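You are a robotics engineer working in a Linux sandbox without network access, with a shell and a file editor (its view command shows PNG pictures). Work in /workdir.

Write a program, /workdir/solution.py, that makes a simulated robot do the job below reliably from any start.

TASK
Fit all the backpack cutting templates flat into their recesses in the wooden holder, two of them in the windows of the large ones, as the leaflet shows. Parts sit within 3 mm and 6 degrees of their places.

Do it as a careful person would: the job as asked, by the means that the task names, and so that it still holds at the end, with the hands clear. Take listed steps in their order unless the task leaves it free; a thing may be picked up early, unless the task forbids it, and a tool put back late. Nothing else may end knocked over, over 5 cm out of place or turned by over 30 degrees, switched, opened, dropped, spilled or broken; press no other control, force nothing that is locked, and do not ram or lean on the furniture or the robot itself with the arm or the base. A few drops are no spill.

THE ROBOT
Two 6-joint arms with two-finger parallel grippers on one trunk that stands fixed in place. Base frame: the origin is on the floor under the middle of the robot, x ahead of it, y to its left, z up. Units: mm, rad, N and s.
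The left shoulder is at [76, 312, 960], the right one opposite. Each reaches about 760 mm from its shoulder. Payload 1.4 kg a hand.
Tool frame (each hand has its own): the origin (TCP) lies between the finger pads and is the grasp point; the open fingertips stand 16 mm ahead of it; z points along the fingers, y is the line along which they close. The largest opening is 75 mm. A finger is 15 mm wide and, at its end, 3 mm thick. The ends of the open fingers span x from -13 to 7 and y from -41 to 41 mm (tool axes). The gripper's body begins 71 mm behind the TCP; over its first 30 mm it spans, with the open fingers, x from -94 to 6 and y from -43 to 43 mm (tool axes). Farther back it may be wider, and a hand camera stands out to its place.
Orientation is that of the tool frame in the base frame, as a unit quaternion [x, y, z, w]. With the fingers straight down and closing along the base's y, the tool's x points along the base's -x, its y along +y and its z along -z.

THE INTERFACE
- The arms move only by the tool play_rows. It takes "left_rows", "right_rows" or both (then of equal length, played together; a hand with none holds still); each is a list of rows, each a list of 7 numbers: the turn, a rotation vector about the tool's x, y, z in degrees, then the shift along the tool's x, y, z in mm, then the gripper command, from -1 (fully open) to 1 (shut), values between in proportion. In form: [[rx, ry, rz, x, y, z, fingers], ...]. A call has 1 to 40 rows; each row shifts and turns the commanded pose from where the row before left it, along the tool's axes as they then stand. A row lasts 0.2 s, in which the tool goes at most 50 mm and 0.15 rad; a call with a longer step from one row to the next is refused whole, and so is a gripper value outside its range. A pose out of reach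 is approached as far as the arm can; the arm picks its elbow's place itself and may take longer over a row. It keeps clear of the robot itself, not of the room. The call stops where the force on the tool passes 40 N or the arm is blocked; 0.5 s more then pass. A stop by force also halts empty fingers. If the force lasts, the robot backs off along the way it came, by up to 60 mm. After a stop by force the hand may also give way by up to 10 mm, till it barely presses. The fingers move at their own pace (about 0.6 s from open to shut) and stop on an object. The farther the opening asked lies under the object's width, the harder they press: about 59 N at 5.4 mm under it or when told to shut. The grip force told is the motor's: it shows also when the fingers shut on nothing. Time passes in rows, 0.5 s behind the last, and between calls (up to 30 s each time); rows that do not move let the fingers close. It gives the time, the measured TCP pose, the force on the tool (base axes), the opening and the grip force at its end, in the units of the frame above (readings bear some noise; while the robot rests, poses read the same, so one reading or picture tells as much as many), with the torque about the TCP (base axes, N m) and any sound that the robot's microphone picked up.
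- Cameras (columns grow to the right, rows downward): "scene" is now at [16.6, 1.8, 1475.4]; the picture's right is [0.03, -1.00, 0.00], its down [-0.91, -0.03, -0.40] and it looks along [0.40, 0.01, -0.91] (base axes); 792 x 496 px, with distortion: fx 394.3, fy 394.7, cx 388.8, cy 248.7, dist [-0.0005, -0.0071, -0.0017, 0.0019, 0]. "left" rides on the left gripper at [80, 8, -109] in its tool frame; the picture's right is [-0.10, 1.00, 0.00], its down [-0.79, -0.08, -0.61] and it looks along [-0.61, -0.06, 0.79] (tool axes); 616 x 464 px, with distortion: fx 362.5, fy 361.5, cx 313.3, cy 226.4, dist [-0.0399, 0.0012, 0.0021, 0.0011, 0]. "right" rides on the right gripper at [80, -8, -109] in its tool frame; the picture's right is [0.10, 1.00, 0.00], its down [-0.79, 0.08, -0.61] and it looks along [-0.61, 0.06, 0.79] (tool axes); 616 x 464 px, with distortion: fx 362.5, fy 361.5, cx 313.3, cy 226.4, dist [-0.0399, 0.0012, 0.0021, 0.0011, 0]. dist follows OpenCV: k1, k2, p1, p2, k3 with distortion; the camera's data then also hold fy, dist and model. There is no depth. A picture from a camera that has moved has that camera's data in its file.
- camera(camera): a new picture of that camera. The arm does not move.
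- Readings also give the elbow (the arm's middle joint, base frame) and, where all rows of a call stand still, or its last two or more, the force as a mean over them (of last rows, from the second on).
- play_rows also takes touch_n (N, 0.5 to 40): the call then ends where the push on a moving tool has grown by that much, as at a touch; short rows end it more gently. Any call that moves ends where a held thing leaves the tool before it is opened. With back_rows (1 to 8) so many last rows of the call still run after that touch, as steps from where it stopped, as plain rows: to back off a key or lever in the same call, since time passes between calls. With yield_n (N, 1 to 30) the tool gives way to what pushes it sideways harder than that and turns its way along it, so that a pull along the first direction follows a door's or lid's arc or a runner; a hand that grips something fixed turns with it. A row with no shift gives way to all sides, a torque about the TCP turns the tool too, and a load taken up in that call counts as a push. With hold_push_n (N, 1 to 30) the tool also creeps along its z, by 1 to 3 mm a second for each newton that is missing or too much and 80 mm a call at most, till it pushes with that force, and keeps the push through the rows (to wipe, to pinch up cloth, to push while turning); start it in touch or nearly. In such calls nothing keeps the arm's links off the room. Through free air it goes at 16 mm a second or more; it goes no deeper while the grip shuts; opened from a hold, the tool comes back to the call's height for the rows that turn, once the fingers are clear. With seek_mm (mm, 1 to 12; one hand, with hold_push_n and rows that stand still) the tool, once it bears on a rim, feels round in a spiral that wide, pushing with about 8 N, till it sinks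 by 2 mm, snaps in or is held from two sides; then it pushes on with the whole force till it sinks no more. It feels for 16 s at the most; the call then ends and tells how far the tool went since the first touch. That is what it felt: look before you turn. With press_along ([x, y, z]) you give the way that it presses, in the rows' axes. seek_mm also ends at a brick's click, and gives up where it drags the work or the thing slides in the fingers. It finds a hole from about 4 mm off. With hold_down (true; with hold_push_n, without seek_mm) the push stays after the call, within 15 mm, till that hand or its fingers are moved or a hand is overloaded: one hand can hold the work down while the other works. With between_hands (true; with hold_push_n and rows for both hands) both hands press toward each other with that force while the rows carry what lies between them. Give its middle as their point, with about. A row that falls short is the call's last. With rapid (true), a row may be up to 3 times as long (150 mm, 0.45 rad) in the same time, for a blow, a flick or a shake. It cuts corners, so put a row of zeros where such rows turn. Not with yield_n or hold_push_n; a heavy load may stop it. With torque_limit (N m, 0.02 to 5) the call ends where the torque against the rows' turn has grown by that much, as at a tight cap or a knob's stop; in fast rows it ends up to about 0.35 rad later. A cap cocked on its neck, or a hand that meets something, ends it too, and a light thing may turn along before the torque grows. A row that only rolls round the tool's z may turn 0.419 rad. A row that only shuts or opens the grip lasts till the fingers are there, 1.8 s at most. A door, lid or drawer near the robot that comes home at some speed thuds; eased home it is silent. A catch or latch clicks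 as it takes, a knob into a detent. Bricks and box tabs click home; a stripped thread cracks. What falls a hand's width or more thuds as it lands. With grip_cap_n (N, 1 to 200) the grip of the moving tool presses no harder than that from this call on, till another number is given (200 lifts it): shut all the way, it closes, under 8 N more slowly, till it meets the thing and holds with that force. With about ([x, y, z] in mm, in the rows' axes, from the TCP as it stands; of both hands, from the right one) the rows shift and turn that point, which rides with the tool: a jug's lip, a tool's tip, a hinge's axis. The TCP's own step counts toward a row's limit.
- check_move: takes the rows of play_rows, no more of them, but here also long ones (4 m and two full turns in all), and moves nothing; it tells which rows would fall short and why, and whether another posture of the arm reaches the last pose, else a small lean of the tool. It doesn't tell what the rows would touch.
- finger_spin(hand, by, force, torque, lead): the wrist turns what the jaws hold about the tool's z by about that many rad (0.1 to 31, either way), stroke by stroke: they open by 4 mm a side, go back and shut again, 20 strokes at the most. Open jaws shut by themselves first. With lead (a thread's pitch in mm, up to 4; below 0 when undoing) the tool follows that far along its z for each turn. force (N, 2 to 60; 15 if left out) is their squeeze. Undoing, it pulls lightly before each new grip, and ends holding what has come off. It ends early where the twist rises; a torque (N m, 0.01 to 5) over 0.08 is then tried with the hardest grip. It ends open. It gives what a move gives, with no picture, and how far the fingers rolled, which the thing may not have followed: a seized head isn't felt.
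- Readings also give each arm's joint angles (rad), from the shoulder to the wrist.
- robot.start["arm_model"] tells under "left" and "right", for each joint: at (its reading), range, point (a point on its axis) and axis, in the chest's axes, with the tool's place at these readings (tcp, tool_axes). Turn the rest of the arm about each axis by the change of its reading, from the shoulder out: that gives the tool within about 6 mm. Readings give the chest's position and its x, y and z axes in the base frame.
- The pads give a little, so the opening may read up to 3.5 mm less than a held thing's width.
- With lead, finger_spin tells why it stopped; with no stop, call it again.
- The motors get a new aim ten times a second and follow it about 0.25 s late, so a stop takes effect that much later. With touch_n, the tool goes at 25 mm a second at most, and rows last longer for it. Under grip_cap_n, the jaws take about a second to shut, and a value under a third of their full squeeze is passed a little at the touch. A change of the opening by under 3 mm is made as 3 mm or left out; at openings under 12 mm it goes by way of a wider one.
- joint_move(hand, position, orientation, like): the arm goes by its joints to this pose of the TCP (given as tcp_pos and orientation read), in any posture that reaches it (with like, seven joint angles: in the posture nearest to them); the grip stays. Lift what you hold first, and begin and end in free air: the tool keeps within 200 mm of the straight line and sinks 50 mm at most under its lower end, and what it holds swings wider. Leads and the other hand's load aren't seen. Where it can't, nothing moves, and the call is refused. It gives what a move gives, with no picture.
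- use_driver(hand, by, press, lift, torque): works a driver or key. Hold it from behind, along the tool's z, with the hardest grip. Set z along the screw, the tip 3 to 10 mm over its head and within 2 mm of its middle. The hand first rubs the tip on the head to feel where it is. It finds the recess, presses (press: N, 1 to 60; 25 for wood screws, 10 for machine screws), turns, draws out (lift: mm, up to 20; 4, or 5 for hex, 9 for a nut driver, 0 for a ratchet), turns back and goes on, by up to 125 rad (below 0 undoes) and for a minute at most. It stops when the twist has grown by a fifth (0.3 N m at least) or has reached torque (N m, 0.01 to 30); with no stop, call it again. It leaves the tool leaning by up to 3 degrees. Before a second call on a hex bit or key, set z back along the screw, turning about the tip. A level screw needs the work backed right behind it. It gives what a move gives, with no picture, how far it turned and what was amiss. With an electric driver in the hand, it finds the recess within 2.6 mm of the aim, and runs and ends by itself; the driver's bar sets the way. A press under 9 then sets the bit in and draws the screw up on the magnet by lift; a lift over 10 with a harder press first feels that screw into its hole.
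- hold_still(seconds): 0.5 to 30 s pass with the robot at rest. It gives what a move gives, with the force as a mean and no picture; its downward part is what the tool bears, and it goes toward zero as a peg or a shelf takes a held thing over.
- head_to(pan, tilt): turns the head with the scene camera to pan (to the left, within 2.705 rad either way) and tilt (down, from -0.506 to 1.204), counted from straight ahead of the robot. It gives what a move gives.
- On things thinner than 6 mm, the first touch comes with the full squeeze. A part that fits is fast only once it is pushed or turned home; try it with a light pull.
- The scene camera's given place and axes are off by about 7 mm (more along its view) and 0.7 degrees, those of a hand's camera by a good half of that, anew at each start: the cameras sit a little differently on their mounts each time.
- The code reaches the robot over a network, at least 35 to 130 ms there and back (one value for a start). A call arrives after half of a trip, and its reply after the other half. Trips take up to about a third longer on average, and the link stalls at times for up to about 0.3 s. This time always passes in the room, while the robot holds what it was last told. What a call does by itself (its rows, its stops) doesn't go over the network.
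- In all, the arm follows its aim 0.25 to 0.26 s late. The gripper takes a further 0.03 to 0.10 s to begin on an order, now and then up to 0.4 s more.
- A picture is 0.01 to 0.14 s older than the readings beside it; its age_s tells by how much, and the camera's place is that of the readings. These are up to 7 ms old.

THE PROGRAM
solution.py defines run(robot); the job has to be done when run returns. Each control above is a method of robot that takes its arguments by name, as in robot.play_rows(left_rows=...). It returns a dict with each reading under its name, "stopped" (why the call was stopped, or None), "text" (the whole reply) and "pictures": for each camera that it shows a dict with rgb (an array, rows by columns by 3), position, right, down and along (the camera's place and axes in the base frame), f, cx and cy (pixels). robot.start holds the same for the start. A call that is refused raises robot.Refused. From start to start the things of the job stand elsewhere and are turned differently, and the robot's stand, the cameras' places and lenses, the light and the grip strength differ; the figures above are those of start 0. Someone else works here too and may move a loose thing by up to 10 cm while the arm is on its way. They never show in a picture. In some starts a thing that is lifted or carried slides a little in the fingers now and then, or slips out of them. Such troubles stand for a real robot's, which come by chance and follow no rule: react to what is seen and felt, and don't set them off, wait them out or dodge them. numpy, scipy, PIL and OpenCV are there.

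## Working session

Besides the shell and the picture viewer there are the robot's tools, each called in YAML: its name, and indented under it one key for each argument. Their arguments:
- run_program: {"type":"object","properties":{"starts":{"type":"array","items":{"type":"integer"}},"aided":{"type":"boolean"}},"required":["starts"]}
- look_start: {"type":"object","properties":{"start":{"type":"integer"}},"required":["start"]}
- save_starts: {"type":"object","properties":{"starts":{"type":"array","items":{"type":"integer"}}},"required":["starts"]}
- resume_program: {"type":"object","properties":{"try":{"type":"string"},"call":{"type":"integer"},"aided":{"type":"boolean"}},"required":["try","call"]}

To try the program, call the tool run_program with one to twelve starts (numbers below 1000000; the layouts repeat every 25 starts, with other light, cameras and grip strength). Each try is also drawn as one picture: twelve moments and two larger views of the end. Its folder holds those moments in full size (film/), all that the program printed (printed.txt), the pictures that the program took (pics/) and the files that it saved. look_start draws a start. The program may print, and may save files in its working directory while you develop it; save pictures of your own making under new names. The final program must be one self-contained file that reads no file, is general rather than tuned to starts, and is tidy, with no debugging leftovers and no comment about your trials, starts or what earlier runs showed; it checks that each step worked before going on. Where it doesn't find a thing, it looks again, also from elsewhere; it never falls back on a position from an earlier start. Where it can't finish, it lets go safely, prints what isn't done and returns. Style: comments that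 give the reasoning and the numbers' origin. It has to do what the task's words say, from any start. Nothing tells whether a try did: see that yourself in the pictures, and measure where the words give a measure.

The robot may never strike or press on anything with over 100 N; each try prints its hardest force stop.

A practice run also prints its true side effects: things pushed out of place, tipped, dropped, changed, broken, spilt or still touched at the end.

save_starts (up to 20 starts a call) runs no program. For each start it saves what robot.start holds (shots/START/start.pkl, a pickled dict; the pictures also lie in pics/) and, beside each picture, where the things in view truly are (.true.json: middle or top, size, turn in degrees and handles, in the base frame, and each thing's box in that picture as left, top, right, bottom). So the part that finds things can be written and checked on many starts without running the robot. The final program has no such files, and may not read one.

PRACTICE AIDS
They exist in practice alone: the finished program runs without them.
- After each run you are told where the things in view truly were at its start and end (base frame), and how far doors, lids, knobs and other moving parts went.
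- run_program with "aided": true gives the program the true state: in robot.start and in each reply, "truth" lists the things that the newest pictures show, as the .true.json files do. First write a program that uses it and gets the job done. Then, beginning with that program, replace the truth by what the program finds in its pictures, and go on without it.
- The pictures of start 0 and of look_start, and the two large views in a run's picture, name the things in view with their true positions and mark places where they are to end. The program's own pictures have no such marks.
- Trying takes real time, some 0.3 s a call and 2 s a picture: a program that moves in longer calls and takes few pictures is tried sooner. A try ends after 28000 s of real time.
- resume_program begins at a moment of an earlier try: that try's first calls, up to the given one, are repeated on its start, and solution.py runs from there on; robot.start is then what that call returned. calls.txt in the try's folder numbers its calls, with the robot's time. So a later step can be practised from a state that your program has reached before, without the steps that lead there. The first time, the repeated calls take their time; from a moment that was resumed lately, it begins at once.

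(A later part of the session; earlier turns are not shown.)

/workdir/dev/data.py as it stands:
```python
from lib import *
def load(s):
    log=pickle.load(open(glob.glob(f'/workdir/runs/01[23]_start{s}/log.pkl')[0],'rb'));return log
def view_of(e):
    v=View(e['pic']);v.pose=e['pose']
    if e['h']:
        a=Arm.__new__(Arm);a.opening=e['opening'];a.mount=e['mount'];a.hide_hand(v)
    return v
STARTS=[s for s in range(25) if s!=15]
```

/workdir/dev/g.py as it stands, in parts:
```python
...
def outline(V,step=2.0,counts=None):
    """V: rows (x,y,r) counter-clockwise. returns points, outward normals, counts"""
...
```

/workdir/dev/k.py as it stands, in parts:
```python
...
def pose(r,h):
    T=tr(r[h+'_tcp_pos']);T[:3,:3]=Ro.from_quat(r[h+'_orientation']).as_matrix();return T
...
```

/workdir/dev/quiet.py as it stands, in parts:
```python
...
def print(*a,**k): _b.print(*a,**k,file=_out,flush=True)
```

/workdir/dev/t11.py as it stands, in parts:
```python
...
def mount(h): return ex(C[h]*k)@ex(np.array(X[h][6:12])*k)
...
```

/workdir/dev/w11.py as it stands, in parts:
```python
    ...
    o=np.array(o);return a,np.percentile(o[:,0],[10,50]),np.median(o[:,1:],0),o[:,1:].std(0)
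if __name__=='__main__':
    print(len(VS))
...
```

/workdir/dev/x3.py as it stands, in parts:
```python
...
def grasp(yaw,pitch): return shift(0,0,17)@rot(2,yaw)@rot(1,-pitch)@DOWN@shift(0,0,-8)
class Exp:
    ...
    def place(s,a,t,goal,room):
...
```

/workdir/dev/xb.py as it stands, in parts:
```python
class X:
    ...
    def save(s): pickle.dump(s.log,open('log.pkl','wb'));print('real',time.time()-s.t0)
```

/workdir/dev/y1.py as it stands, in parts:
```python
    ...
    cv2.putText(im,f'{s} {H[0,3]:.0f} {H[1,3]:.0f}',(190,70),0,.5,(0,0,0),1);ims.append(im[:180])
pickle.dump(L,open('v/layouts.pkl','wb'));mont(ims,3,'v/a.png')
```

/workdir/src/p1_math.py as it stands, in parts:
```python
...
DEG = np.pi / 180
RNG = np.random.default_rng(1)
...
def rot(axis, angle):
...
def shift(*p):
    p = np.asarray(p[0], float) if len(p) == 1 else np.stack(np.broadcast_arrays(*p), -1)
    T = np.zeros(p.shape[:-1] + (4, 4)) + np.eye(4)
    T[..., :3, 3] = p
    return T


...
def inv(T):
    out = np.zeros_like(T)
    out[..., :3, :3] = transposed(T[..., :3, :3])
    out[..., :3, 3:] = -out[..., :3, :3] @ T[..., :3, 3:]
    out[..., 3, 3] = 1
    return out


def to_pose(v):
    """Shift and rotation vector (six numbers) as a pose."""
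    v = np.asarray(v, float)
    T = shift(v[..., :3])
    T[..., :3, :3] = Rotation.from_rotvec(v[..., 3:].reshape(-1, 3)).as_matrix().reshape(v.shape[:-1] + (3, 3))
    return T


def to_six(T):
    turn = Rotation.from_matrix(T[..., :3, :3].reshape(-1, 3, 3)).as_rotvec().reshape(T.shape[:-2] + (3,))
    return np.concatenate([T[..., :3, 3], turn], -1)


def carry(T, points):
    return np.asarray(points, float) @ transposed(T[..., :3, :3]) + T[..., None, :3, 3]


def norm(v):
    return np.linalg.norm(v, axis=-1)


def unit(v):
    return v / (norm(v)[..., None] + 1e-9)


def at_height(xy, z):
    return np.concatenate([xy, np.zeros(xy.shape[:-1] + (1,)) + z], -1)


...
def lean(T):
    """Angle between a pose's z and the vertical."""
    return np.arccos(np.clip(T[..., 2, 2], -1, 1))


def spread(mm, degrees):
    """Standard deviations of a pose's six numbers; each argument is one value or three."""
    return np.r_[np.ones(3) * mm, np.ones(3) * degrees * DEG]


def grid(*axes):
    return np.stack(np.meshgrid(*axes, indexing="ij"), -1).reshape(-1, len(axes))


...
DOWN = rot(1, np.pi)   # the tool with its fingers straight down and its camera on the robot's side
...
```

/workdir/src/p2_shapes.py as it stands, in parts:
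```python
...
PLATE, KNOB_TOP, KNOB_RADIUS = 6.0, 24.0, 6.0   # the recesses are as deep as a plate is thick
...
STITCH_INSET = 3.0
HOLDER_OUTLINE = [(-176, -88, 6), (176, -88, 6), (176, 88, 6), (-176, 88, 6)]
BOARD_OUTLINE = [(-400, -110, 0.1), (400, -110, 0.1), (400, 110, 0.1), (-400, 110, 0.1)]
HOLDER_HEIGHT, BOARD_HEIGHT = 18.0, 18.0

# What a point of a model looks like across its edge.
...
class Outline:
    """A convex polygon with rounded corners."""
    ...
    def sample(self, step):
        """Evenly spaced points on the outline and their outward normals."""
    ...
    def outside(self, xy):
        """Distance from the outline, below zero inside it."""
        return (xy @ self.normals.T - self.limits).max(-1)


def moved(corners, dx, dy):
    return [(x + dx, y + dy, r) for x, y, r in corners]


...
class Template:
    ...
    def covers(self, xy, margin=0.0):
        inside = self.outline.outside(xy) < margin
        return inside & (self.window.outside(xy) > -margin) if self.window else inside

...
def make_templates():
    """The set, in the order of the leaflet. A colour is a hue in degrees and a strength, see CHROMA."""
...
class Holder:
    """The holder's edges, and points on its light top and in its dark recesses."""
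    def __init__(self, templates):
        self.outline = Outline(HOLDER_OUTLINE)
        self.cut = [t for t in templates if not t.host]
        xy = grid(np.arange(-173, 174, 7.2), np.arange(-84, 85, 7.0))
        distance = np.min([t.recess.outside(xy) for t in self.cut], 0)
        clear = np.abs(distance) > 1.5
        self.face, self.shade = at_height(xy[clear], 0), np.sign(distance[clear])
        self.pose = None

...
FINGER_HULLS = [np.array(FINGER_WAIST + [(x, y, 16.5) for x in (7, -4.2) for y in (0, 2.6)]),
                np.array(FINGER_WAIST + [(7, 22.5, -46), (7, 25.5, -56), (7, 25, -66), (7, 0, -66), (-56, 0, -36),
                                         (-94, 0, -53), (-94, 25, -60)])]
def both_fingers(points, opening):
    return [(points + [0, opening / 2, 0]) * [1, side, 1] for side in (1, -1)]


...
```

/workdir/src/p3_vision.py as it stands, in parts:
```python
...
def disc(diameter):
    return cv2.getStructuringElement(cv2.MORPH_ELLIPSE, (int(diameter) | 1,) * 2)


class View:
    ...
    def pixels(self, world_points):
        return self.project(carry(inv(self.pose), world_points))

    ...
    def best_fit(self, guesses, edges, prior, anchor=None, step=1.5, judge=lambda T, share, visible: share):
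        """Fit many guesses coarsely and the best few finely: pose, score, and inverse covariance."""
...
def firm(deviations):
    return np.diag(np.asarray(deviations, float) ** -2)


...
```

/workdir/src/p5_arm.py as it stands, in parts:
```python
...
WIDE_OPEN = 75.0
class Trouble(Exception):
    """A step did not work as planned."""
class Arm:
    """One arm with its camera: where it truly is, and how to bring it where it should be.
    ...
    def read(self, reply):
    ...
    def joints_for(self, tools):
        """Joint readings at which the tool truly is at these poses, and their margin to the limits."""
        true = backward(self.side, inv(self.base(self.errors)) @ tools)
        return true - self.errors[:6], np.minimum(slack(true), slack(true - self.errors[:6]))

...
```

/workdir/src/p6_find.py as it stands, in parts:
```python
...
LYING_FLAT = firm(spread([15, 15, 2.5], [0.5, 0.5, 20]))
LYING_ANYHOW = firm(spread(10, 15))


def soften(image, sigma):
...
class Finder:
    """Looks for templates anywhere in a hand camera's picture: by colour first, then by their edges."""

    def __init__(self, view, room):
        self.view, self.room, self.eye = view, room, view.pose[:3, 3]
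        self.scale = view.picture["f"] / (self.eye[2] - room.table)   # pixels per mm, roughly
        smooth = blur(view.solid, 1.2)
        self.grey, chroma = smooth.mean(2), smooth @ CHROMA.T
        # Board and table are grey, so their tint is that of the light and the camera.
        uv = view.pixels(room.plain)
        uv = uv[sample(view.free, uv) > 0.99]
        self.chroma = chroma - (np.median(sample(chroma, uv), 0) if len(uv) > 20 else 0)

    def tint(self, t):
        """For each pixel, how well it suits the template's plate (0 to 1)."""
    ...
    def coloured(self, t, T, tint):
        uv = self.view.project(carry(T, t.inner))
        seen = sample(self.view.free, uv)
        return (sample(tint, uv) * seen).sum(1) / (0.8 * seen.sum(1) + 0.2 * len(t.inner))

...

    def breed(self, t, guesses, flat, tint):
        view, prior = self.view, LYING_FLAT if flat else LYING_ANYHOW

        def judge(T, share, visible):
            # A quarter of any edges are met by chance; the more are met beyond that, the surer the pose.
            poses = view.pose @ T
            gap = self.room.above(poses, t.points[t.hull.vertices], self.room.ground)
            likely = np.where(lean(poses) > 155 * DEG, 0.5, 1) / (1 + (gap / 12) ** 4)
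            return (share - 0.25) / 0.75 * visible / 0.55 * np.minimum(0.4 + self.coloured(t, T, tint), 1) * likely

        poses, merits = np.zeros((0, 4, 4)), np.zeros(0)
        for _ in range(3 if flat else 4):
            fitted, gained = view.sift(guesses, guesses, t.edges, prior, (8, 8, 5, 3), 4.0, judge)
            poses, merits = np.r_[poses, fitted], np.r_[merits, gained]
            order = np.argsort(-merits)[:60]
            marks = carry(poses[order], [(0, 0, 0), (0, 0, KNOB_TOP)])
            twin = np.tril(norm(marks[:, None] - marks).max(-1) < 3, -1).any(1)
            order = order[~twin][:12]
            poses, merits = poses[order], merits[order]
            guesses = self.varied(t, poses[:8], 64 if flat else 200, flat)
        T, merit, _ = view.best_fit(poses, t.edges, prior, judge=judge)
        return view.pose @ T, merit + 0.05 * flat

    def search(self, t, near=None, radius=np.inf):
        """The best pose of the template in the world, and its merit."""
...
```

```bash
cd /workdir; cat > src/p4_room.py <<'E'


# ------------------------------------------------------------------------------------ the room

def hull_cloud(corners, spacing):
    """Points on the surface of a convex body, about `spacing` apart."""
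    corners = np.array(corners, float)
    points = []
    for a, b, c in corners[ConvexHull(corners).simplices]:
        n = int(max(norm(b - a), norm(c - a), norm(c - b)) / spacing) + 1
        points += [a + (b - a) * i / n + (c - a) * j / n for i in range(n + 1) for j in range(n + 1 - i)]
    points = np.r_[corners, points]
    first = np.unique((points / spacing).round(), axis=0, return_index=True)[1]
    return points[np.union1d(first, np.arange(len(corners)))]


TIP_CLOUD, ROOT_CLOUD = hull_cloud(FINGER_HULLS[0], 5), hull_cloud(FINGER_HULLS[1], 14)
# The gripper's body, the camera, and the wrist's motors.
BODY_CLOUD = np.concatenate([hull_cloud(grid(*box), 30) for box in (
    ((-94, 7), (-43, 43), (-101, -62)), ((72, 106), (-22, 22), (-136, -100)), ((-85, 0), (-42, 42), (-270, -101)))])


def hand_clouds(opening):
    """Points on the ends of the fingers, and on the rest of the hand."""
    roots = both_fingers(ROOT_CLOUD[ROOT_CLOUD[:, 2] < -12], opening)
    return np.concatenate(both_fingers(TIP_CLOUD, opening)), np.concatenate(roots + [BODY_CLOUD])


class Room:
    """Height maps of the work place.

    `ground` is table, board and holder, `footing` the part of it that surely bears a thing, and
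    `near` and `far` are all that stands in the way, widened by 2 and by 10 mm.
    """

    CELL, ORIGIN, SHAPE = 2.0, np.array([0.0, -1000.0]), (600, 1000)

    def __init__(self, holder, board, leaflet, templates):
        self.cells = self.ORIGIN + self.CELL * grid(*map(np.arange, self.SHAPE)).reshape(self.SHAPE + (2,))
        self.board, self.leaflet, self.table = board, leaflet, board[2, 3] - BOARD_HEIGHT
        self.levels = holder.pose[2, 3], board[2, 3], self.table
        self.ground = np.full(self.SHAPE, self.table, "f4")
        self.ground[(np.abs(self.local(board)) < BOARD_SIZE / 2).all(-1)] = board[2, 3]
        xy = self.local(holder.pose)
        on_holder = (np.abs(xy) < HOLDER_SIZE / 2).all(-1)
        self.ground[on_holder] = holder.pose[2, 3]
        footing, things = self.ground.copy(), self.ground.copy()
        for t in holder.templates:
            if not t.seated:
                footing[on_holder] -= PLATE * (t.recess.outside(xy[on_holder]) < 0)
        x, y = np.moveaxis(self.local(leaflet), -1, 0)
        behind = (np.abs(x) < LEAFLET_SIZE[0] / 2 + 10) & (y > 0)
        things[behind] = np.maximum(things[behind], self.table + np.minimum(y[behind] / np.tan(LEAFLET_LEAN), 300))
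        for t in templates:
            if t.pose is not None:
                body = carry(t.pose, np.r_[t.points, at_height(t.face, PLATE), [(0, 0, KNOB_TOP)]])
                np.maximum.at(things, self.index(body), body[:, 2])
        self.footing = cv2.erode(footing, disc(3))
        self.near, self.far = cv2.dilate(things, disc(3)), cv2.dilate(things, disc(11))
        xy = grid(np.arange(-450, 451, 10.0), np.arange(-140, 141, 10.0))
        around = carry(board, at_height(xy, 0))
        self.plain = around[self.far[self.index(around)] < board[2, 3] + 1]

    def local(self, pose):
        return (self.cells - pose[:2, 3]) @ pose[:2, :2]

    def index(self, points):
        cell = np.clip(((points[..., :2] - self.ORIGIN) / self.CELL).round().astype(int), 0, np.array(self.SHAPE) - 1)
        return cell[..., 0], cell[..., 1]

    def height(self, points):
        return self.ground[self.index(points)]

    def may_lie(self, point):
        """Whether a point is on the table within a hand's length of the board, and not on the leaflet."""
        x, y, _ = carry(inv(self.board), point[None])[0]
        aside, behind, _ = carry(inv(self.leaflet), point[None])[0]
        return abs(x) < 620 and -200 < y < 260 and (behind < 0 or abs(aside) > LEAFLET_SIZE[0] / 2 + 10)

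    def above(self, poses, cloud, heights):
        points = carry(poses, cloud)
        return (points[..., 2] - heights[self.index(points)]).min(-1)

    def clearance(self, tools, opening):
        """Free height under the ends of the fingers, and under the rest of the hand."""
        tips, rest = hand_clouds(opening)
        return self.above(tools, tips, self.near), self.above(tools, rest, self.far)

    def resting_places(self, t, attitude):
        """Poses in this attitude that board or holder bear safely, with 10 mm free all round."""
        x, y, turn = grid(np.arange(-380, 381, 12.0), np.arange(-95, 96, 12.0), np.arange(0, 360, 15) * DEG).T
        body = np.r_[t.plate_points[::3], at_height(t.face[::3], 0), t.knob_points[::3]]
        body = carry(attitude, body)
        poses = self.board @ shift(x, y, 0) @ rot(2, turn)
        cells = self.index(carry(poses, body))
        level = self.far[cells].max(1)
        borne = self.footing[cells] > level[:, None] - 1
        good = borne.all(1)
        if lean(attitude) == 0:
            # A flat plate may bridge and overhang, if it is borne on every side of its middle.
            sides = (body - t.middle) @ rot(2, np.arange(8) * np.pi / 4)[:, :3, 0].T > 0.3 * t.size
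            good |= (borne.astype("f4") @ sides > 1).all(1)
        good &= level > self.table + 1
        return shift(0, 0, level[good] - self.board[2, 3] - body[:, 2].min()) @ poses[good] @ attitude
E
cat > src/p7_plan.py <<'E'


# -------------------------------------------------------------------------------------- planning
# Costs share one scale: 1 is a joint 0.1 rad from its limit, or a hand that leans by 25 degrees.

APPROACH, LIFT = 40.0, 32.0   # straight runs to a grasp and up from it; the lift clears other knobs
SPARE = 16.0                  # how much wider than their load the fingers open
REGRASP_COST = 2.5
TOPPLED = 70 * DEG            # a plate that leans more than this rests on its knob


def hand_clears(t, grasps, width):
    """Whether the hand, opened a little, stays 2 mm off the template's plate and knob."""
    points = carry(grasps, np.concatenate(hand_clouds(width + 5)))
    hit = np.abs(points[..., 2] - PLATE / 2) < PLATE / 2 + 2.2
    hit[hit] = t.covers(points[hit][:, :2], 2)
    hit |= (norm(points[..., :2]) < KNOB_RADIUS + 2) & (np.abs(points[..., 2] - KNOB_TOP / 2) < KNOB_TOP / 2 + 2)
    return ~hit.any(1)


def grasps_of(t):
    """Ways to hold a template: tool poses in its frame, the widths between the pads, and costs."""
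    # The pads meet a thing 7 mm from their ends, or 4 mm where it lies too low for that.
    turn, pitch, shallow = grid(np.arange(0, 360, 7.5) * DEG, np.arange(-120, 121, 7.5) * DEG, (0, 1)).T
    hands = rot(1, -pitch) @ DOWN @ shift(-1, 0, -9 - 3.5 * shallow)
    found, left = [], np.ones(len(turn), bool)
    for height in (15.8, 17.0, 18.2, 19.4, 20.6):   # on the knob, as low as the plate lets the fingers go
        poses = shift(0, 0, height) @ rot(2, turn) @ hands
        good = left.copy()
        good[left] = hand_clears(t, poses[left], 2 * KNOB_RADIUS)
        found.append((poses[good], 2 * KNOB_RADIUS, 0.25 * (height - 15.8) + 1.5 * shallow[good]))
        left &= ~good
    # A toppled template may also be taken by two parallel edges of its plate.
    for out in t.outline.out:
        ends = (t.rim @ out).min(), (t.rim @ out).max()
        if (t.outline.out @ out).min() < -0.999 and np.ptp(ends) < WIDE_OPEN - 2 * SPARE:
            for aside in (-4, 0, 4):
                pads = rot(2, np.arctan2(*out[::-1]) - np.pi / 2) @ shift(aside, np.mean(ends), PLATE / 2)
                poses = pads @ hands[turn == 0]
                good = hand_clears(t, poses, np.ptp(ends))
                found.append((poses[good], np.ptp(ends), 0.5 + abs(aside) / 8 + shallow[turn == 0][good]))
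    return (np.concatenate([f[0] for f in found]), np.concatenate([np.full(len(f[0]), f[1]) for f in found]),
            np.concatenate([f[2] for f in found]))


def strain(arm, tools):
    """The cost of working at tool poses. Near its limits an arm is coarse and has no room to correct."""
    margin = arm.joints_for(tools)[1]
    near = margin > 0.06
    for way in (shift(0, 0, LIFT) @ tools[near], tools[near] @ shift(0, 0, -APPROACH)):
        margin[near] = np.minimum(margin[near], arm.joints_for(way)[1] + 0.02)
    return np.where(margin > 0.06, 0.1 / np.maximum(margin, 0.06), np.inf)


def low_view(arm, tools, least):
    """The cost of a camera that looks at the fingertips from less than `least` above the level."""
    sight = unit(tools[:, :3, :3] @ (arm.mount[:3, 3] - [0, 0, 9]))
    return (np.maximum(least - np.arcsin(sight[:, 2]), 0) / (10 * DEG)) ** 2


class Planner:
    """Chooses for one template the arm, the grasp, and whether to set it down on the way."""

    def __init__(self, arms, room, t, seat):
        self.arms, self.room, self.t = arms, room, t
        self.seats = seat @ rot(2, 2 * np.pi * np.arange(t.turns) / t.turns)
        t.grasps = t.grasps or grasps_of(t)
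        self.grasps, self.widths, self.costs = t.grasps
        self.to_seat = {arm: self.seating(arm, self.grasps, self.widths).min(0) for arm in arms}
        self.flat_places = self.toppled_places = None

    def work(self, arm, tools, widths):
        """Strain, and a cost for little room. The fingertips may just touch, the rest keeps 5 mm off."""
        cost = strain(arm, tools)
        for width in np.unique(widths):
            these = np.isfinite(cost) & (widths == width)
            tips, rest = np.minimum(*(self.room.clearance(tools[these] @ shift(0, 0, -back), width + SPARE)
                                      for back in (0, APPROACH / 2)))
            cost[these] += np.where((tips > -1) & (rest > 5), np.exp(-tips / 2) + 3 * np.exp(-rest / 6), np.inf)
        return cost

    def taking(self, arm, tools, widths):
        return self.work(arm, tools, widths) + low_view(arm, tools, 22 * DEG)

    def seating(self, arm, grasps, widths):
        """Costs by seat and grasp. Aiming at a recess needs a steeper view than taking a knob."""
        costs = np.array([self.work(arm, seat @ grasps, widths) for seat in self.seats])
        return costs + ((np.pi - lean(grasps)) / (27 * DEG)) ** 2 + low_view(arm, grasps, 33 * DEG)

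    def rated(self, poses, finishing, count):
        """Resting places with the cost of going on from each, given each arm's costs after a grasp."""
        poses = RNG.permutation(poses)[:count]
        onward = np.full(len(poses), np.inf)
        for arm in self.arms:
            costs = finishing[arm] + self.costs
            for i in np.argsort(costs)[:60]:
                if np.isfinite(costs[i]):
                    tools = poses @ self.grasps[i]
                    onward = np.minimum(onward, costs[i] + strain(arm, tools) + low_view(arm, tools, 22 * DEG))
        # The plain board is a better ground than the holder with its recesses.
        onward += self.room.height(poses[:, :3, 3]) > self.room.board[2, 3] + 1
        best = np.argsort(onward)[:count // 2]
        return poses[best], onward[best]

    def releases(self, arm, grasps, widths, before, places, may_tilt):
        """For each grasp the best way found to set the template down: cost, pose let go in, pose at rest.

        If the hand can't lean far enough, it lets go with the plate tilted on an edge, by up to 40
        degrees. That is short of the template's balance, so it settles flat.
        """
        places, onward = places
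        result = np.full(len(grasps), np.inf), np.zeros((len(grasps), 4, 4)), np.zeros((len(grasps), 4, 4))
        usable = np.flatnonzero(np.isfinite(before))
        if len(usable) and len(places):
            i, j = RNG.choice(usable, 60000), RNG.integers(len(places), size=60000)
            away = unit(grasps[:, :2, 2])
            edge = rot(2, np.arctan2(*away.T[::-1])) @ shift((away @ self.t.rim.T).max(1), 0, 0)
            tilt = np.clip(np.pi - lean(grasps)[i] - RNG.uniform(20, 60, len(i)) * DEG, 0, 40 * DEG) * may_tilt
            poses = places[j] @ edge[i] @ rot(1, tilt) @ inv(edge)[i]
            costs = REGRASP_COST + before[i] + onward[j] + (tilt / (25 * DEG)) ** 2
            order = np.argsort(costs + strain(arm, poses @ grasps[i]))[:5000]
            costs[order] += self.work(arm, poses[order] @ grasps[i[order]], widths[i[order]])
            order = order[np.argsort(-costs[order])]
            for out, values in zip(result, (costs[order], poses[order], places[j[order]])):
                out[i[order]] = values
        return result

    def laying_flat(self, arm, grasps, widths, before):
        if self.flat_places is None:
            self.flat_places = self.rated(self.room.resting_places(self.t, np.eye(4)), self.to_seat, 4000)
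        return self.releases(arm, grasps, widths, before, self.flat_places, True)

    def moving_toppled(self, arm, grasps, widths, before):
        """Like laying_flat, but the template stays toppled, where a better grasp can reach it."""
        if self.toppled_places is None:
            attitude = shift(-self.t.pose[:3, 3]) @ self.t.pose
            lying = shift(0, 0, -carry(attitude, self.t.points)[:, 2].min()) @ attitude @ self.grasps
            tips, rest = (carry(lying, cloud)[..., 2].min(1) for cloud in hand_clouds(2 * KNOB_RADIUS + SPARE))
            clear = np.where((tips > 0) & (rest > 8), np.exp(-tips / 2), np.inf)
            finishing = {a: self.laying_flat(a, self.grasps, self.widths, clear)[0] for a in self.arms}
            self.toppled_places = self.rated(self.room.resting_places(self.t, attitude), finishing, 4000)
        return self.releases(arm, grasps, widths, before, self.toppled_places, False)

    def pick(self, failures):
        """Arm, grasp and width for the template as it lies. Tool poses that have failed count against."""
        tools = self.t.pose @ self.grasps
        again = sum(3 * (norm(tools[:, :3, :3] - T[:3, :3]).max(1) < 0.3) for T in failures)
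        taking = {arm: self.taking(arm, tools, self.widths) + self.costs + again for arm in self.arms}
        costs = np.array([taking[arm] + self.to_seat[arm] for arm in self.arms])
        for way, least in ((self.laying_flat, REGRASP_COST + 1), (self.moving_toppled, 2 * REGRASP_COST + 3)):
            if costs.min() > least and (way == self.laying_flat or lean(self.t.pose) > TOPPLED):
                costs = np.minimum(costs, [way(arm, self.grasps, self.widths, taking[arm])[0] for arm in self.arms])
        if not np.isfinite(costs.min()):
            raise Trouble("no grasp reaches it")
        which, i = np.unravel_index(costs.argmin(), costs.shape)
        self.debug = costs.min()
        return self.arms[which], self.grasps[i], self.widths[i]

    def put(self, arm, grasp, width):
        """For the grasp in hand: the turn in which to seat it, or else the poses of its setting down."""
        held = arm, grasp[None], np.array([width])
        costs = self.seating(*held)[:, 0]
        best = costs.min(), rot(2, 2 * np.pi * costs.argmin() / self.t.turns), None
        if best[0] > REGRASP_COST + 1:
            for way in [self.laying_flat] + [self.moving_toppled] * (self.toppled_places is not None):
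                cost, release, rest = (a[0] for a in way(*held, np.zeros(1)))
                if cost < best[0]:
                    best = cost, None, (release, rest)
        if not np.isfinite(best[0]):
            raise Trouble("there is no place to put it")
        return best[1:]
E
python - <<'E'
p='/workdir/src/p2_shapes.py';s=open(p).read()
s=s.replace('''HOLDER_OUTLINE = [(-176, -88, 6), (176, -88, 6), (176, 88, 6), (-176, 88, 6)]
BOARD_OUTLINE = [(-400, -110, 0.1), (400, -110, 0.1), (400, 110, 0.1), (-400, 110, 0.1)]
HOLDER_HEIGHT, BOARD_HEIGHT = 18.0, 18.0
''','''HOLDER_SIZE, HOLDER_HEIGHT = np.array([352.0, 176.0]), 18.0
BOARD_SIZE, BOARD_HEIGHT = np.array([800.0, 220.0]), 18.0        # the cutting board under the holder
LEAFLET_SIZE, LEAFLET_LEAN = np.array([420.0, 297.0]), 27 * DEG  # it stands behind the board, leaning back
''').replace('''def moved(corners, dx, dy):''','''def rectangle(size, radius):
    return Outline([(x * size[0] / 2, y * size[1] / 2, radius) for x, y in ((-1, -1), (1, -1), (1, 1), (-1, 1))])


def moved(corners, dx, dy):''').replace('''        self.outline = Outline(HOLDER_OUTLINE)
''','''        self.outline, self.templates = rectangle(HOLDER_SIZE, 6), templates
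''')
open(p,'w').write(s)
E
cat > dev/y3.py <<'E'
from data import *
import multiprocessing as mp
cv2.setNumThreads(1)
L=pickle.load(open('v/layouts.pkl','rb'));TS=make_templates();H=Holder(TS)
def mk(name,side):
    a=Arm.__new__(Arm);a.name=name;a.side=side;a.errors=np.zeros(12);a.mount=shift(80,8*side,-109);return a
arms=[mk('left',1),mk('right',-1)]
def work(s):
    H.pose=L[s]['holder'];B=H.pose@shift(0,-14,-18);LF=B@shift(35,115,-18);out=[];T0=time.time()
    for t in TS: t.pose=L[s]['poses'][t.name];t.seated=False
    room=Room(H,B,LF,[])
    for t in TS: t.pose=shift(0,0,-room.above(t.pose,t.points,cv2.erode(room.ground,disc(7)) if lean(t.pose)>.1 else room.ground)*(1 if lean(t.pose)>1.3 or lean(t.pose)<.1 else 0))@t.pose
    for k,t in enumerate(TS):
        o=f'{k}'+('*' if lean(t.pose)>1.3 else "'" if lean(t.pose)>.15 else '')
        for n in range(4):
            P=Planner(arms,Room(H,B,LF,[x for x in TS if x is not t]),t,H.pose@t.seat);P.debug=9
            try:
                a,G,w=P.pick([])
                ph=np.degrees(np.arctan2(-G[2,0],-G[2,2]));o+=f' {a.name[0]}{ph:.0f}'+('e' if w!=12 else '')+f'({P.debug:.1f})'
                turn,down=P.put(a,G,w)
            except Trouble as e: o+=' NONE'+str(e)[:4];break
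            if turn is not None: break
            t.pose=down[1];o+=f'>{np.degrees(lean(down[0])):.0f}'+'H'*int(t.pose[2,3]>H.pose[2,3]-1)
        if P.debug>3.5 or '>' in o or 'NONE' in o: out.append(o)
        t.pose=H.pose@t.seat;t.seated=True
    return f'{s} [{H.pose[0,3]:.0f} {H.pose[1,3]:.0f}] {time.time()-T0:.0f}s '+'; '.join(out)
if __name__=='__main__':
    t0=time.time()
    for t in TS: t.grasps=grasps_of(t)
    print(time.time()-t0,[len(t.grasps[0]) for t in TS])
    for r in mp.Pool(2).map(work,list(map(int,sys.argv[1:])) or STARTS): print(r)
E
export OMP_NUM_THREADS=1 OPENBLAS_NUM_THREADS=1; python dev/y3.py
```

```text
2.2990822792053223 [1982, 1971, 3184, 2548, 2517, 2517, 2189, 2189, 2592, 2558, 2522]
0 [475 -48] 3s 4 r30(3.6); 5 l0(4.9)>0H r0(0.9)
1 [445 62] 3s 2 r30(3.6); 4 r0(4.3)>0 l-7(1.4)
2 [529 72] 9s 0 r38(5.9); 2 r0(5.3)>0 l23(2.4); 4 r30(5.7)>0H l0(1.1); 5 l30(6.9)>0H r-15(2.3); 6* l90(8.8)>31 l0(1.1); 7' r-15(3.6); 9 l38(4.4)>1 l0(0.7)
3 [539 -140] 6s 1 l30(6.2)>0H r-7(1.5); 4 r-22(4.5); 5 l30(5.7)>0H r0(1.1); 6 l38(6.1); 10 l0(4.0)>0 r0(1.2)
4 [541 -92] 8s 1 l30(6.6)>0H r-15(2.0); 2* r90e(10.5)>39 r30(3.2); 4 r30(6.9)>1 r30(3.4); 5' l60(5.8)>3H r0(1.1); 7' r45(4.5)>2 r0(1.1); 8 r30(3.9)
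5 [481 -44] 5s 4 r30(3.8); 5 l30(5.3)>0H r0(0.8); 7* r90(8.1)>34 r0(0.8)
6 [481 -136] 7s 1 r38(4.8)>0 r0(0.9); 2* r120e(10.6)>114 r75e(7.3)>27 r0(1.2); 5 l30(5.3)>0H r0(0.8)
7 [428 -93] 2s 5 l0(4.8)>0H r0(0.7)
8 [483 -91] 5s 1 l0(5.1)>0 l-15(2.0); 5 l0(5.1)>0H r0(0.9); 8* r75(6.0)>21 r0(0.7)
9 [585 -99] 12s 0 r30(3.9); 1 l38(8.8)>0H r30(3.6); 2' r38(5.9); 4 r0(9.1)>0 r38(6.2); 5 l38(7.1)>0H r23(2.3); 6' l0(8.7)>0 l38(5.7); 7 r38(6.2)>1 r-22(2.9); 10 l38(6.3)>0H r0(1.5)
10 [424 -106] 4s 2* r90e(7.9)>39 r0(0.8); 5 l0(4.7)>0H r0(0.7)
11 [483 -96] 7s 1 l0(5.2)>0H r0(1.0); 2* r98e(9.3)>112 r75(7.1)>21 r-7(1.5); 5 l0(4.9)>0H r0(0.9)
12 [525 -81] 7s 1 l30(6.7)>0H r-15(2.1); 2* r83(8.9)>28 r30(3.2); 4 r38(5.8)>0 l-15(2.1); 5 l15(5.7)>0 r23(2.3); 8 l38(4.8)>1 r0(0.9)
13 [551 -33] 11s 1 l30(6.3)>0H l-22(2.7); 2* r113e(15.3)>113 r75(11.5)>20 l38(5.6); 4 r38(6.8)>0H l-15(2.1); 5 l30(6.3)>0H r-7(1.7); 6 l30(5.5)>1 l-15(2.3); 8 l15(4.3)>0 r0(1.1)
14 [549 -26] 7s 1 l30(6.1)>0 l-22(2.9); 2 r38(5.9); 4 r38(6.2)>0 l-15(2.2); 5 l38(6.6)>0H r-7(1.9); 7 r0(5.1)>0 r-7(1.7); 8 l38(5.8)>0 r0(0.8); 9 r30(3.5)
16 [481 13] 3s 4 r0(5.1)>0H l0(0.9)
17 [538 -35] 7s 1 l30(6.0)>0H l-15(2.4); 2 r38(5.6); 4 r38(5.6)>0 l-7(1.8); 5 l30(6.0)>0H r0(1.4); 6 l30(3.7); 8 l0(4.2)>0 r0(0.8)
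18 [533 9] 7s 1 l30(5.3)>0 l-7(1.8); 2* r-75e(11.0)>28H l30(3.2); 4 r30(6.1)>0H l0(1.5); 5 l30(6.2)>0H r-7(1.6); 9 r30(4.2)
19 [493 76] 6s 2* r83(7.7)>28 l0(1.1); 4 r0(5.2)>0H l0(1.0); 6* l105(10.5)>116H l83(5.9)>27 l0(0.9)
20 [479 7] 5s 4 r38(4.9)>0 l0(0.8); 5 l30(3.6); 8* r83(6.4)>28 r0(0.7)
21 [473 63] 3s 2 r0(5.0)>0H l0(1.1); 4 r0(5.0)>0H l0(0.9)
22 [445 -134] 3s 5 l0(4.9)>0H r0(0.7); 6* l68(5.1)>15 l0(1.0)
23 [486 47] 3s 2' r0(5.4)>0H l0(1.3); 4 r0(5.0)>0H l0(1.0)
24 [485 4] 5s 2* r83(8.1)>27 l-15(1.7); 4 r0(5.2)>0H l0(1.0); 5 l0(5.1)>0H r0(1.0)
```

```bash
cd /workdir; python - <<'E'
p='/workdir/src/p6_find.py';s=open(p).read()
s=s.replace('''    def __init__(self, view, room):
        self.view, self.room, self.eye = view, room, view.pose[:3, 3]
        self.scale = view.picture["f"] / (self.eye[2] - room.table)   # pixels per mm, roughly
''','''    def __init__(self, view, room, spot):
        self.view, self.room, self.eye = view, room, view.pose[:3, 3]
        self.scale = view.picture["f"] / norm(self.eye - spot)   # pixels per mm where the camera is aimed
''')
a=s.index("    def breed(self");b=s.index("        poses, merits = np.zeros((0, 4, 4))")
s=s[:a]+'''    def judge(self, t, tint):
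        def merit(T, share, visible):
            # A quarter of any edges are met by chance; the more are met beyond that, the surer the pose.
            poses = self.view.pose @ T
            gap = self.room.above(poses, t.points[t.hull.vertices], self.room.ground)
            likely = np.where(lean(poses) > 155 * DEG, 0.5, 1) / (1 + (gap / 12) ** 4)
            return (share - 0.25) / 0.75 * visible / 0.55 * np.minimum(0.4 + self.coloured(t, T, tint), 1) * likely
        return merit

    def breed(self, t, guesses, flat, tint):
        view, prior, judge = self.view, LYING_FLAT if flat else LYING_ANYHOW, self.judge(t, tint)
'''+s[b:]
s=s.replace("        return view.pose @ T, merit + 0.05 * flat\n","        return view.pose @ T, merit + FLAT_BONUS * flat\n")
s=s.replace("LYING_ANYHOW = firm(spread(10, 15))\n","LYING_ANYHOW = firm(spread(10, 15))\nFLAT_BONUS = 0.08   # a free fit has three more ways to please the picture than a flat one\n")
s=s.rstrip('\n')+'''

    def check(self, t, pose):
        """Fit a pose known from another picture, to within the error of the arms: pose and merit."""
        flat = lean(pose) < 3 * DEG
        deviations = spread([4, 4, 2.5], [0.5, 0.5, 3]) if flat else spread(3.5, 4)
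        T = inv(self.view.pose) @ pose
        guesses = T @ to_pose(RNG.normal(size=(120, 6)) * deviations)
        T, merit, _ = self.view.best_fit(guesses, t.edges, firm(deviations), T, judge=self.judge(t, self.tint(t)))
        return self.view.pose @ T, merit + FLAT_BONUS * flat
'''
open(p,'w').write(s)
E
cat > dev/y4.py <<'E'
from data import *
import multiprocessing as mp
cv2.setNumThreads(1)
L=pickle.load(open('v/layouts.pkl','rb'))
def work(s):
    TS=make_templates();N={t.name:t for t in TS};H=Holder(TS)
    log=load(s);H.pose=log[0]['holder'];B=H.pose@shift(0,-14,-18);room=Room(H,B,B@shift(35,115,-18),[]);res=[]
    for i,e in enumerate(log):
        if e['tag']!='part' or (i+s)%2: continue
        v=view_of(e);F=Finder(v,room,L[s]['poses'][e['name']][:3,3])
        for k,t in enumerate(TS):
            R=L[s]['poses'][t.name];vis=sample(v.free,v.pixels(carry(R,t.points))).mean();t0=time.time()
            P,sc=F.search(t);dt=time.time()-t0
            if P is None: res.append((s,i,k,vis,0,999,0,0,dt,0,0));continue
            d=norm(carry(P,t.middle[None])-carry(R,t.middle[None]))[0]
            ang=min(norm(to_six(inv(R)@P@rot(2,2*np.pi*j/t.turns))[3:]) for j in range(t.turns))/DEG
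            res.append((s,i,k,vis,sc,d,ang,lean(P)/DEG,dt,lean(R)/DEG,room.height(P[:3,3])>H.pose[2,3]-1))
    return res
if __name__=='__main__':
    R=np.array(sum(mp.Pool(2).map(work,[2,4,6,9,12,13,14,18,19,20,21,22]),[]),float);np.save('v/y4.npy',R);print(R[:,8].mean())
    for k in range(11):
        r=R[R[:,2]==k];ok=(r[:,5]<15)&(r[:,6]<15);far=r[:,5]>40;fl=r[:,7]<3
        print(k,'ok',ok.sum(),np.percentile(r[ok,4],[5,50]),'near-wrong flat',np.sort(r[~ok&~far&fl,4])[-2:],'tilted',np.sort(r[~ok&~far&~fl,4])[-2:],'far flat',np.sort(r[far&fl,4])[-2:],'tilted',np.sort(r[far&~fl,4])[-2:],'missed',(~ok&(r[:,3]>.9)).sum())
E
export OMP_NUM_THREADS=1 OPENBLAS_NUM_THREADS=1; time python dev/y4.py
```

```text
Still running in the background as job /tmp/bash_jobs.1000/8289d96af239 (pid 3724).
```

```bash
cat /tmp/bash_jobs.1000/8289d96af239/std*; cd /workdir; python - <<'E'
import numpy as np
np.set_printoptions(precision=2,suppress=True,linewidth=170)
R=np.load('v/y4.npy')
for k in (2,8):
    r=R[(R[:,2]==k)&(R[:,5]>40)&(R[:,4]>0)];print(k,len(r),'false: holder',np.percentile(r[r[:,10]>0,4],[50,90,100]),'else',np.percentile(r[r[:,10]==0,4],[50,90,100]))
    r=R[(R[:,2]==k)&(R[:,3]>.9)];print(r[:,[0,1,4,5,6,7,9]][(r[:,5]>15)|(r[:,6]>15)])
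E
```

```text
real	9m41.096s
user	18m49.634s
sys	0m12.196s
1.6295024220916359
0 ok 34 [0.18 0.56] near-wrong flat [0.1  0.11] tilted [] far flat [0.08 0.08] tilted [] missed 0
1 ok 26 [0.2  0.53] near-wrong flat [0.15] tilted [] far flat [0.13 0.13] tilted [0.13 0.14] missed 0
2 ok 14 [0.35 0.53] near-wrong flat [] tilted [0.48] far flat [0.34 0.38] tilted [0.3  0.36] missed 4
3 ok 25 [0.27 0.67] near-wrong flat [] tilted [] far flat [0.13 0.16] tilted [0.26 0.3 ] missed 0
4 ok 29 [0.36 0.82] near-wrong flat [] tilted [] far flat [0.53 0.57] tilted [0.55 0.63] missed 0
5 ok 26 [0.2  0.83] near-wrong flat [] tilted [] far flat [0.13 0.14] tilted [] missed 0
6 ok 12 [0.28 0.78] near-wrong flat [0.14] tilted [0.28 0.41] far flat [0.28 0.29] tilted [0.21 0.23] missed 1
7 ok 24 [0.21 0.61] near-wrong flat [0.26 0.27] tilted [0.4] far flat [0.07 0.08] tilted [] missed 3
8 ok 11 [0.34 0.75] near-wrong flat [] tilted [0.42] far flat [0.27 0.35] tilted [0.43 0.43] missed 1
9 ok 18 [0.3 0.6] near-wrong flat [0.1 0.1] tilted [] far flat [0.15 0.18] tilted [0.17 0.19] missed 0
10 ok 13 [0.8  0.91] near-wrong flat [] tilted [] far flat [0.47 0.53] tilted [0.31 0.57] missed 0
2 49 false: holder [0.27 0.33 0.36] else [0.2  0.27 0.38]
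[[  6.     6.     0.26 324.54  91.24 131.5  113.52]
 [  6.    10.     0.48   6.3   33.73 136.59 113.52]
 [ 12.     6.     0.2   76.75  60.61 129.96 104.7 ]
 [ 22.    10.     0.19 187.83  67.55   0.02  53.78]]Traceback (most recent call last):
  File "<stdin>", line 5, in <module>
    return _quantile_unchecked(
        a, q, axis, out, overwrite_input, method, keepdims, weights)
    return _ureduce(a,
                    func=_quantile_ureduce_func,
    ...<5 lines>...
                    overwrite_input=overwrite_input,
                    method=method)
    r = func(a, **kwargs)
    result = _quantile(arr,
                       quantiles=q,
    ...<2 lines>...
                       out=out,
                       weights=wgt)
    slices_having_nans = np.isnan(arr[-1, ...])
                                  ~~~^^^^^^^^^
IndexError: index -1 is out of bounds for axis 0 with size 0
```

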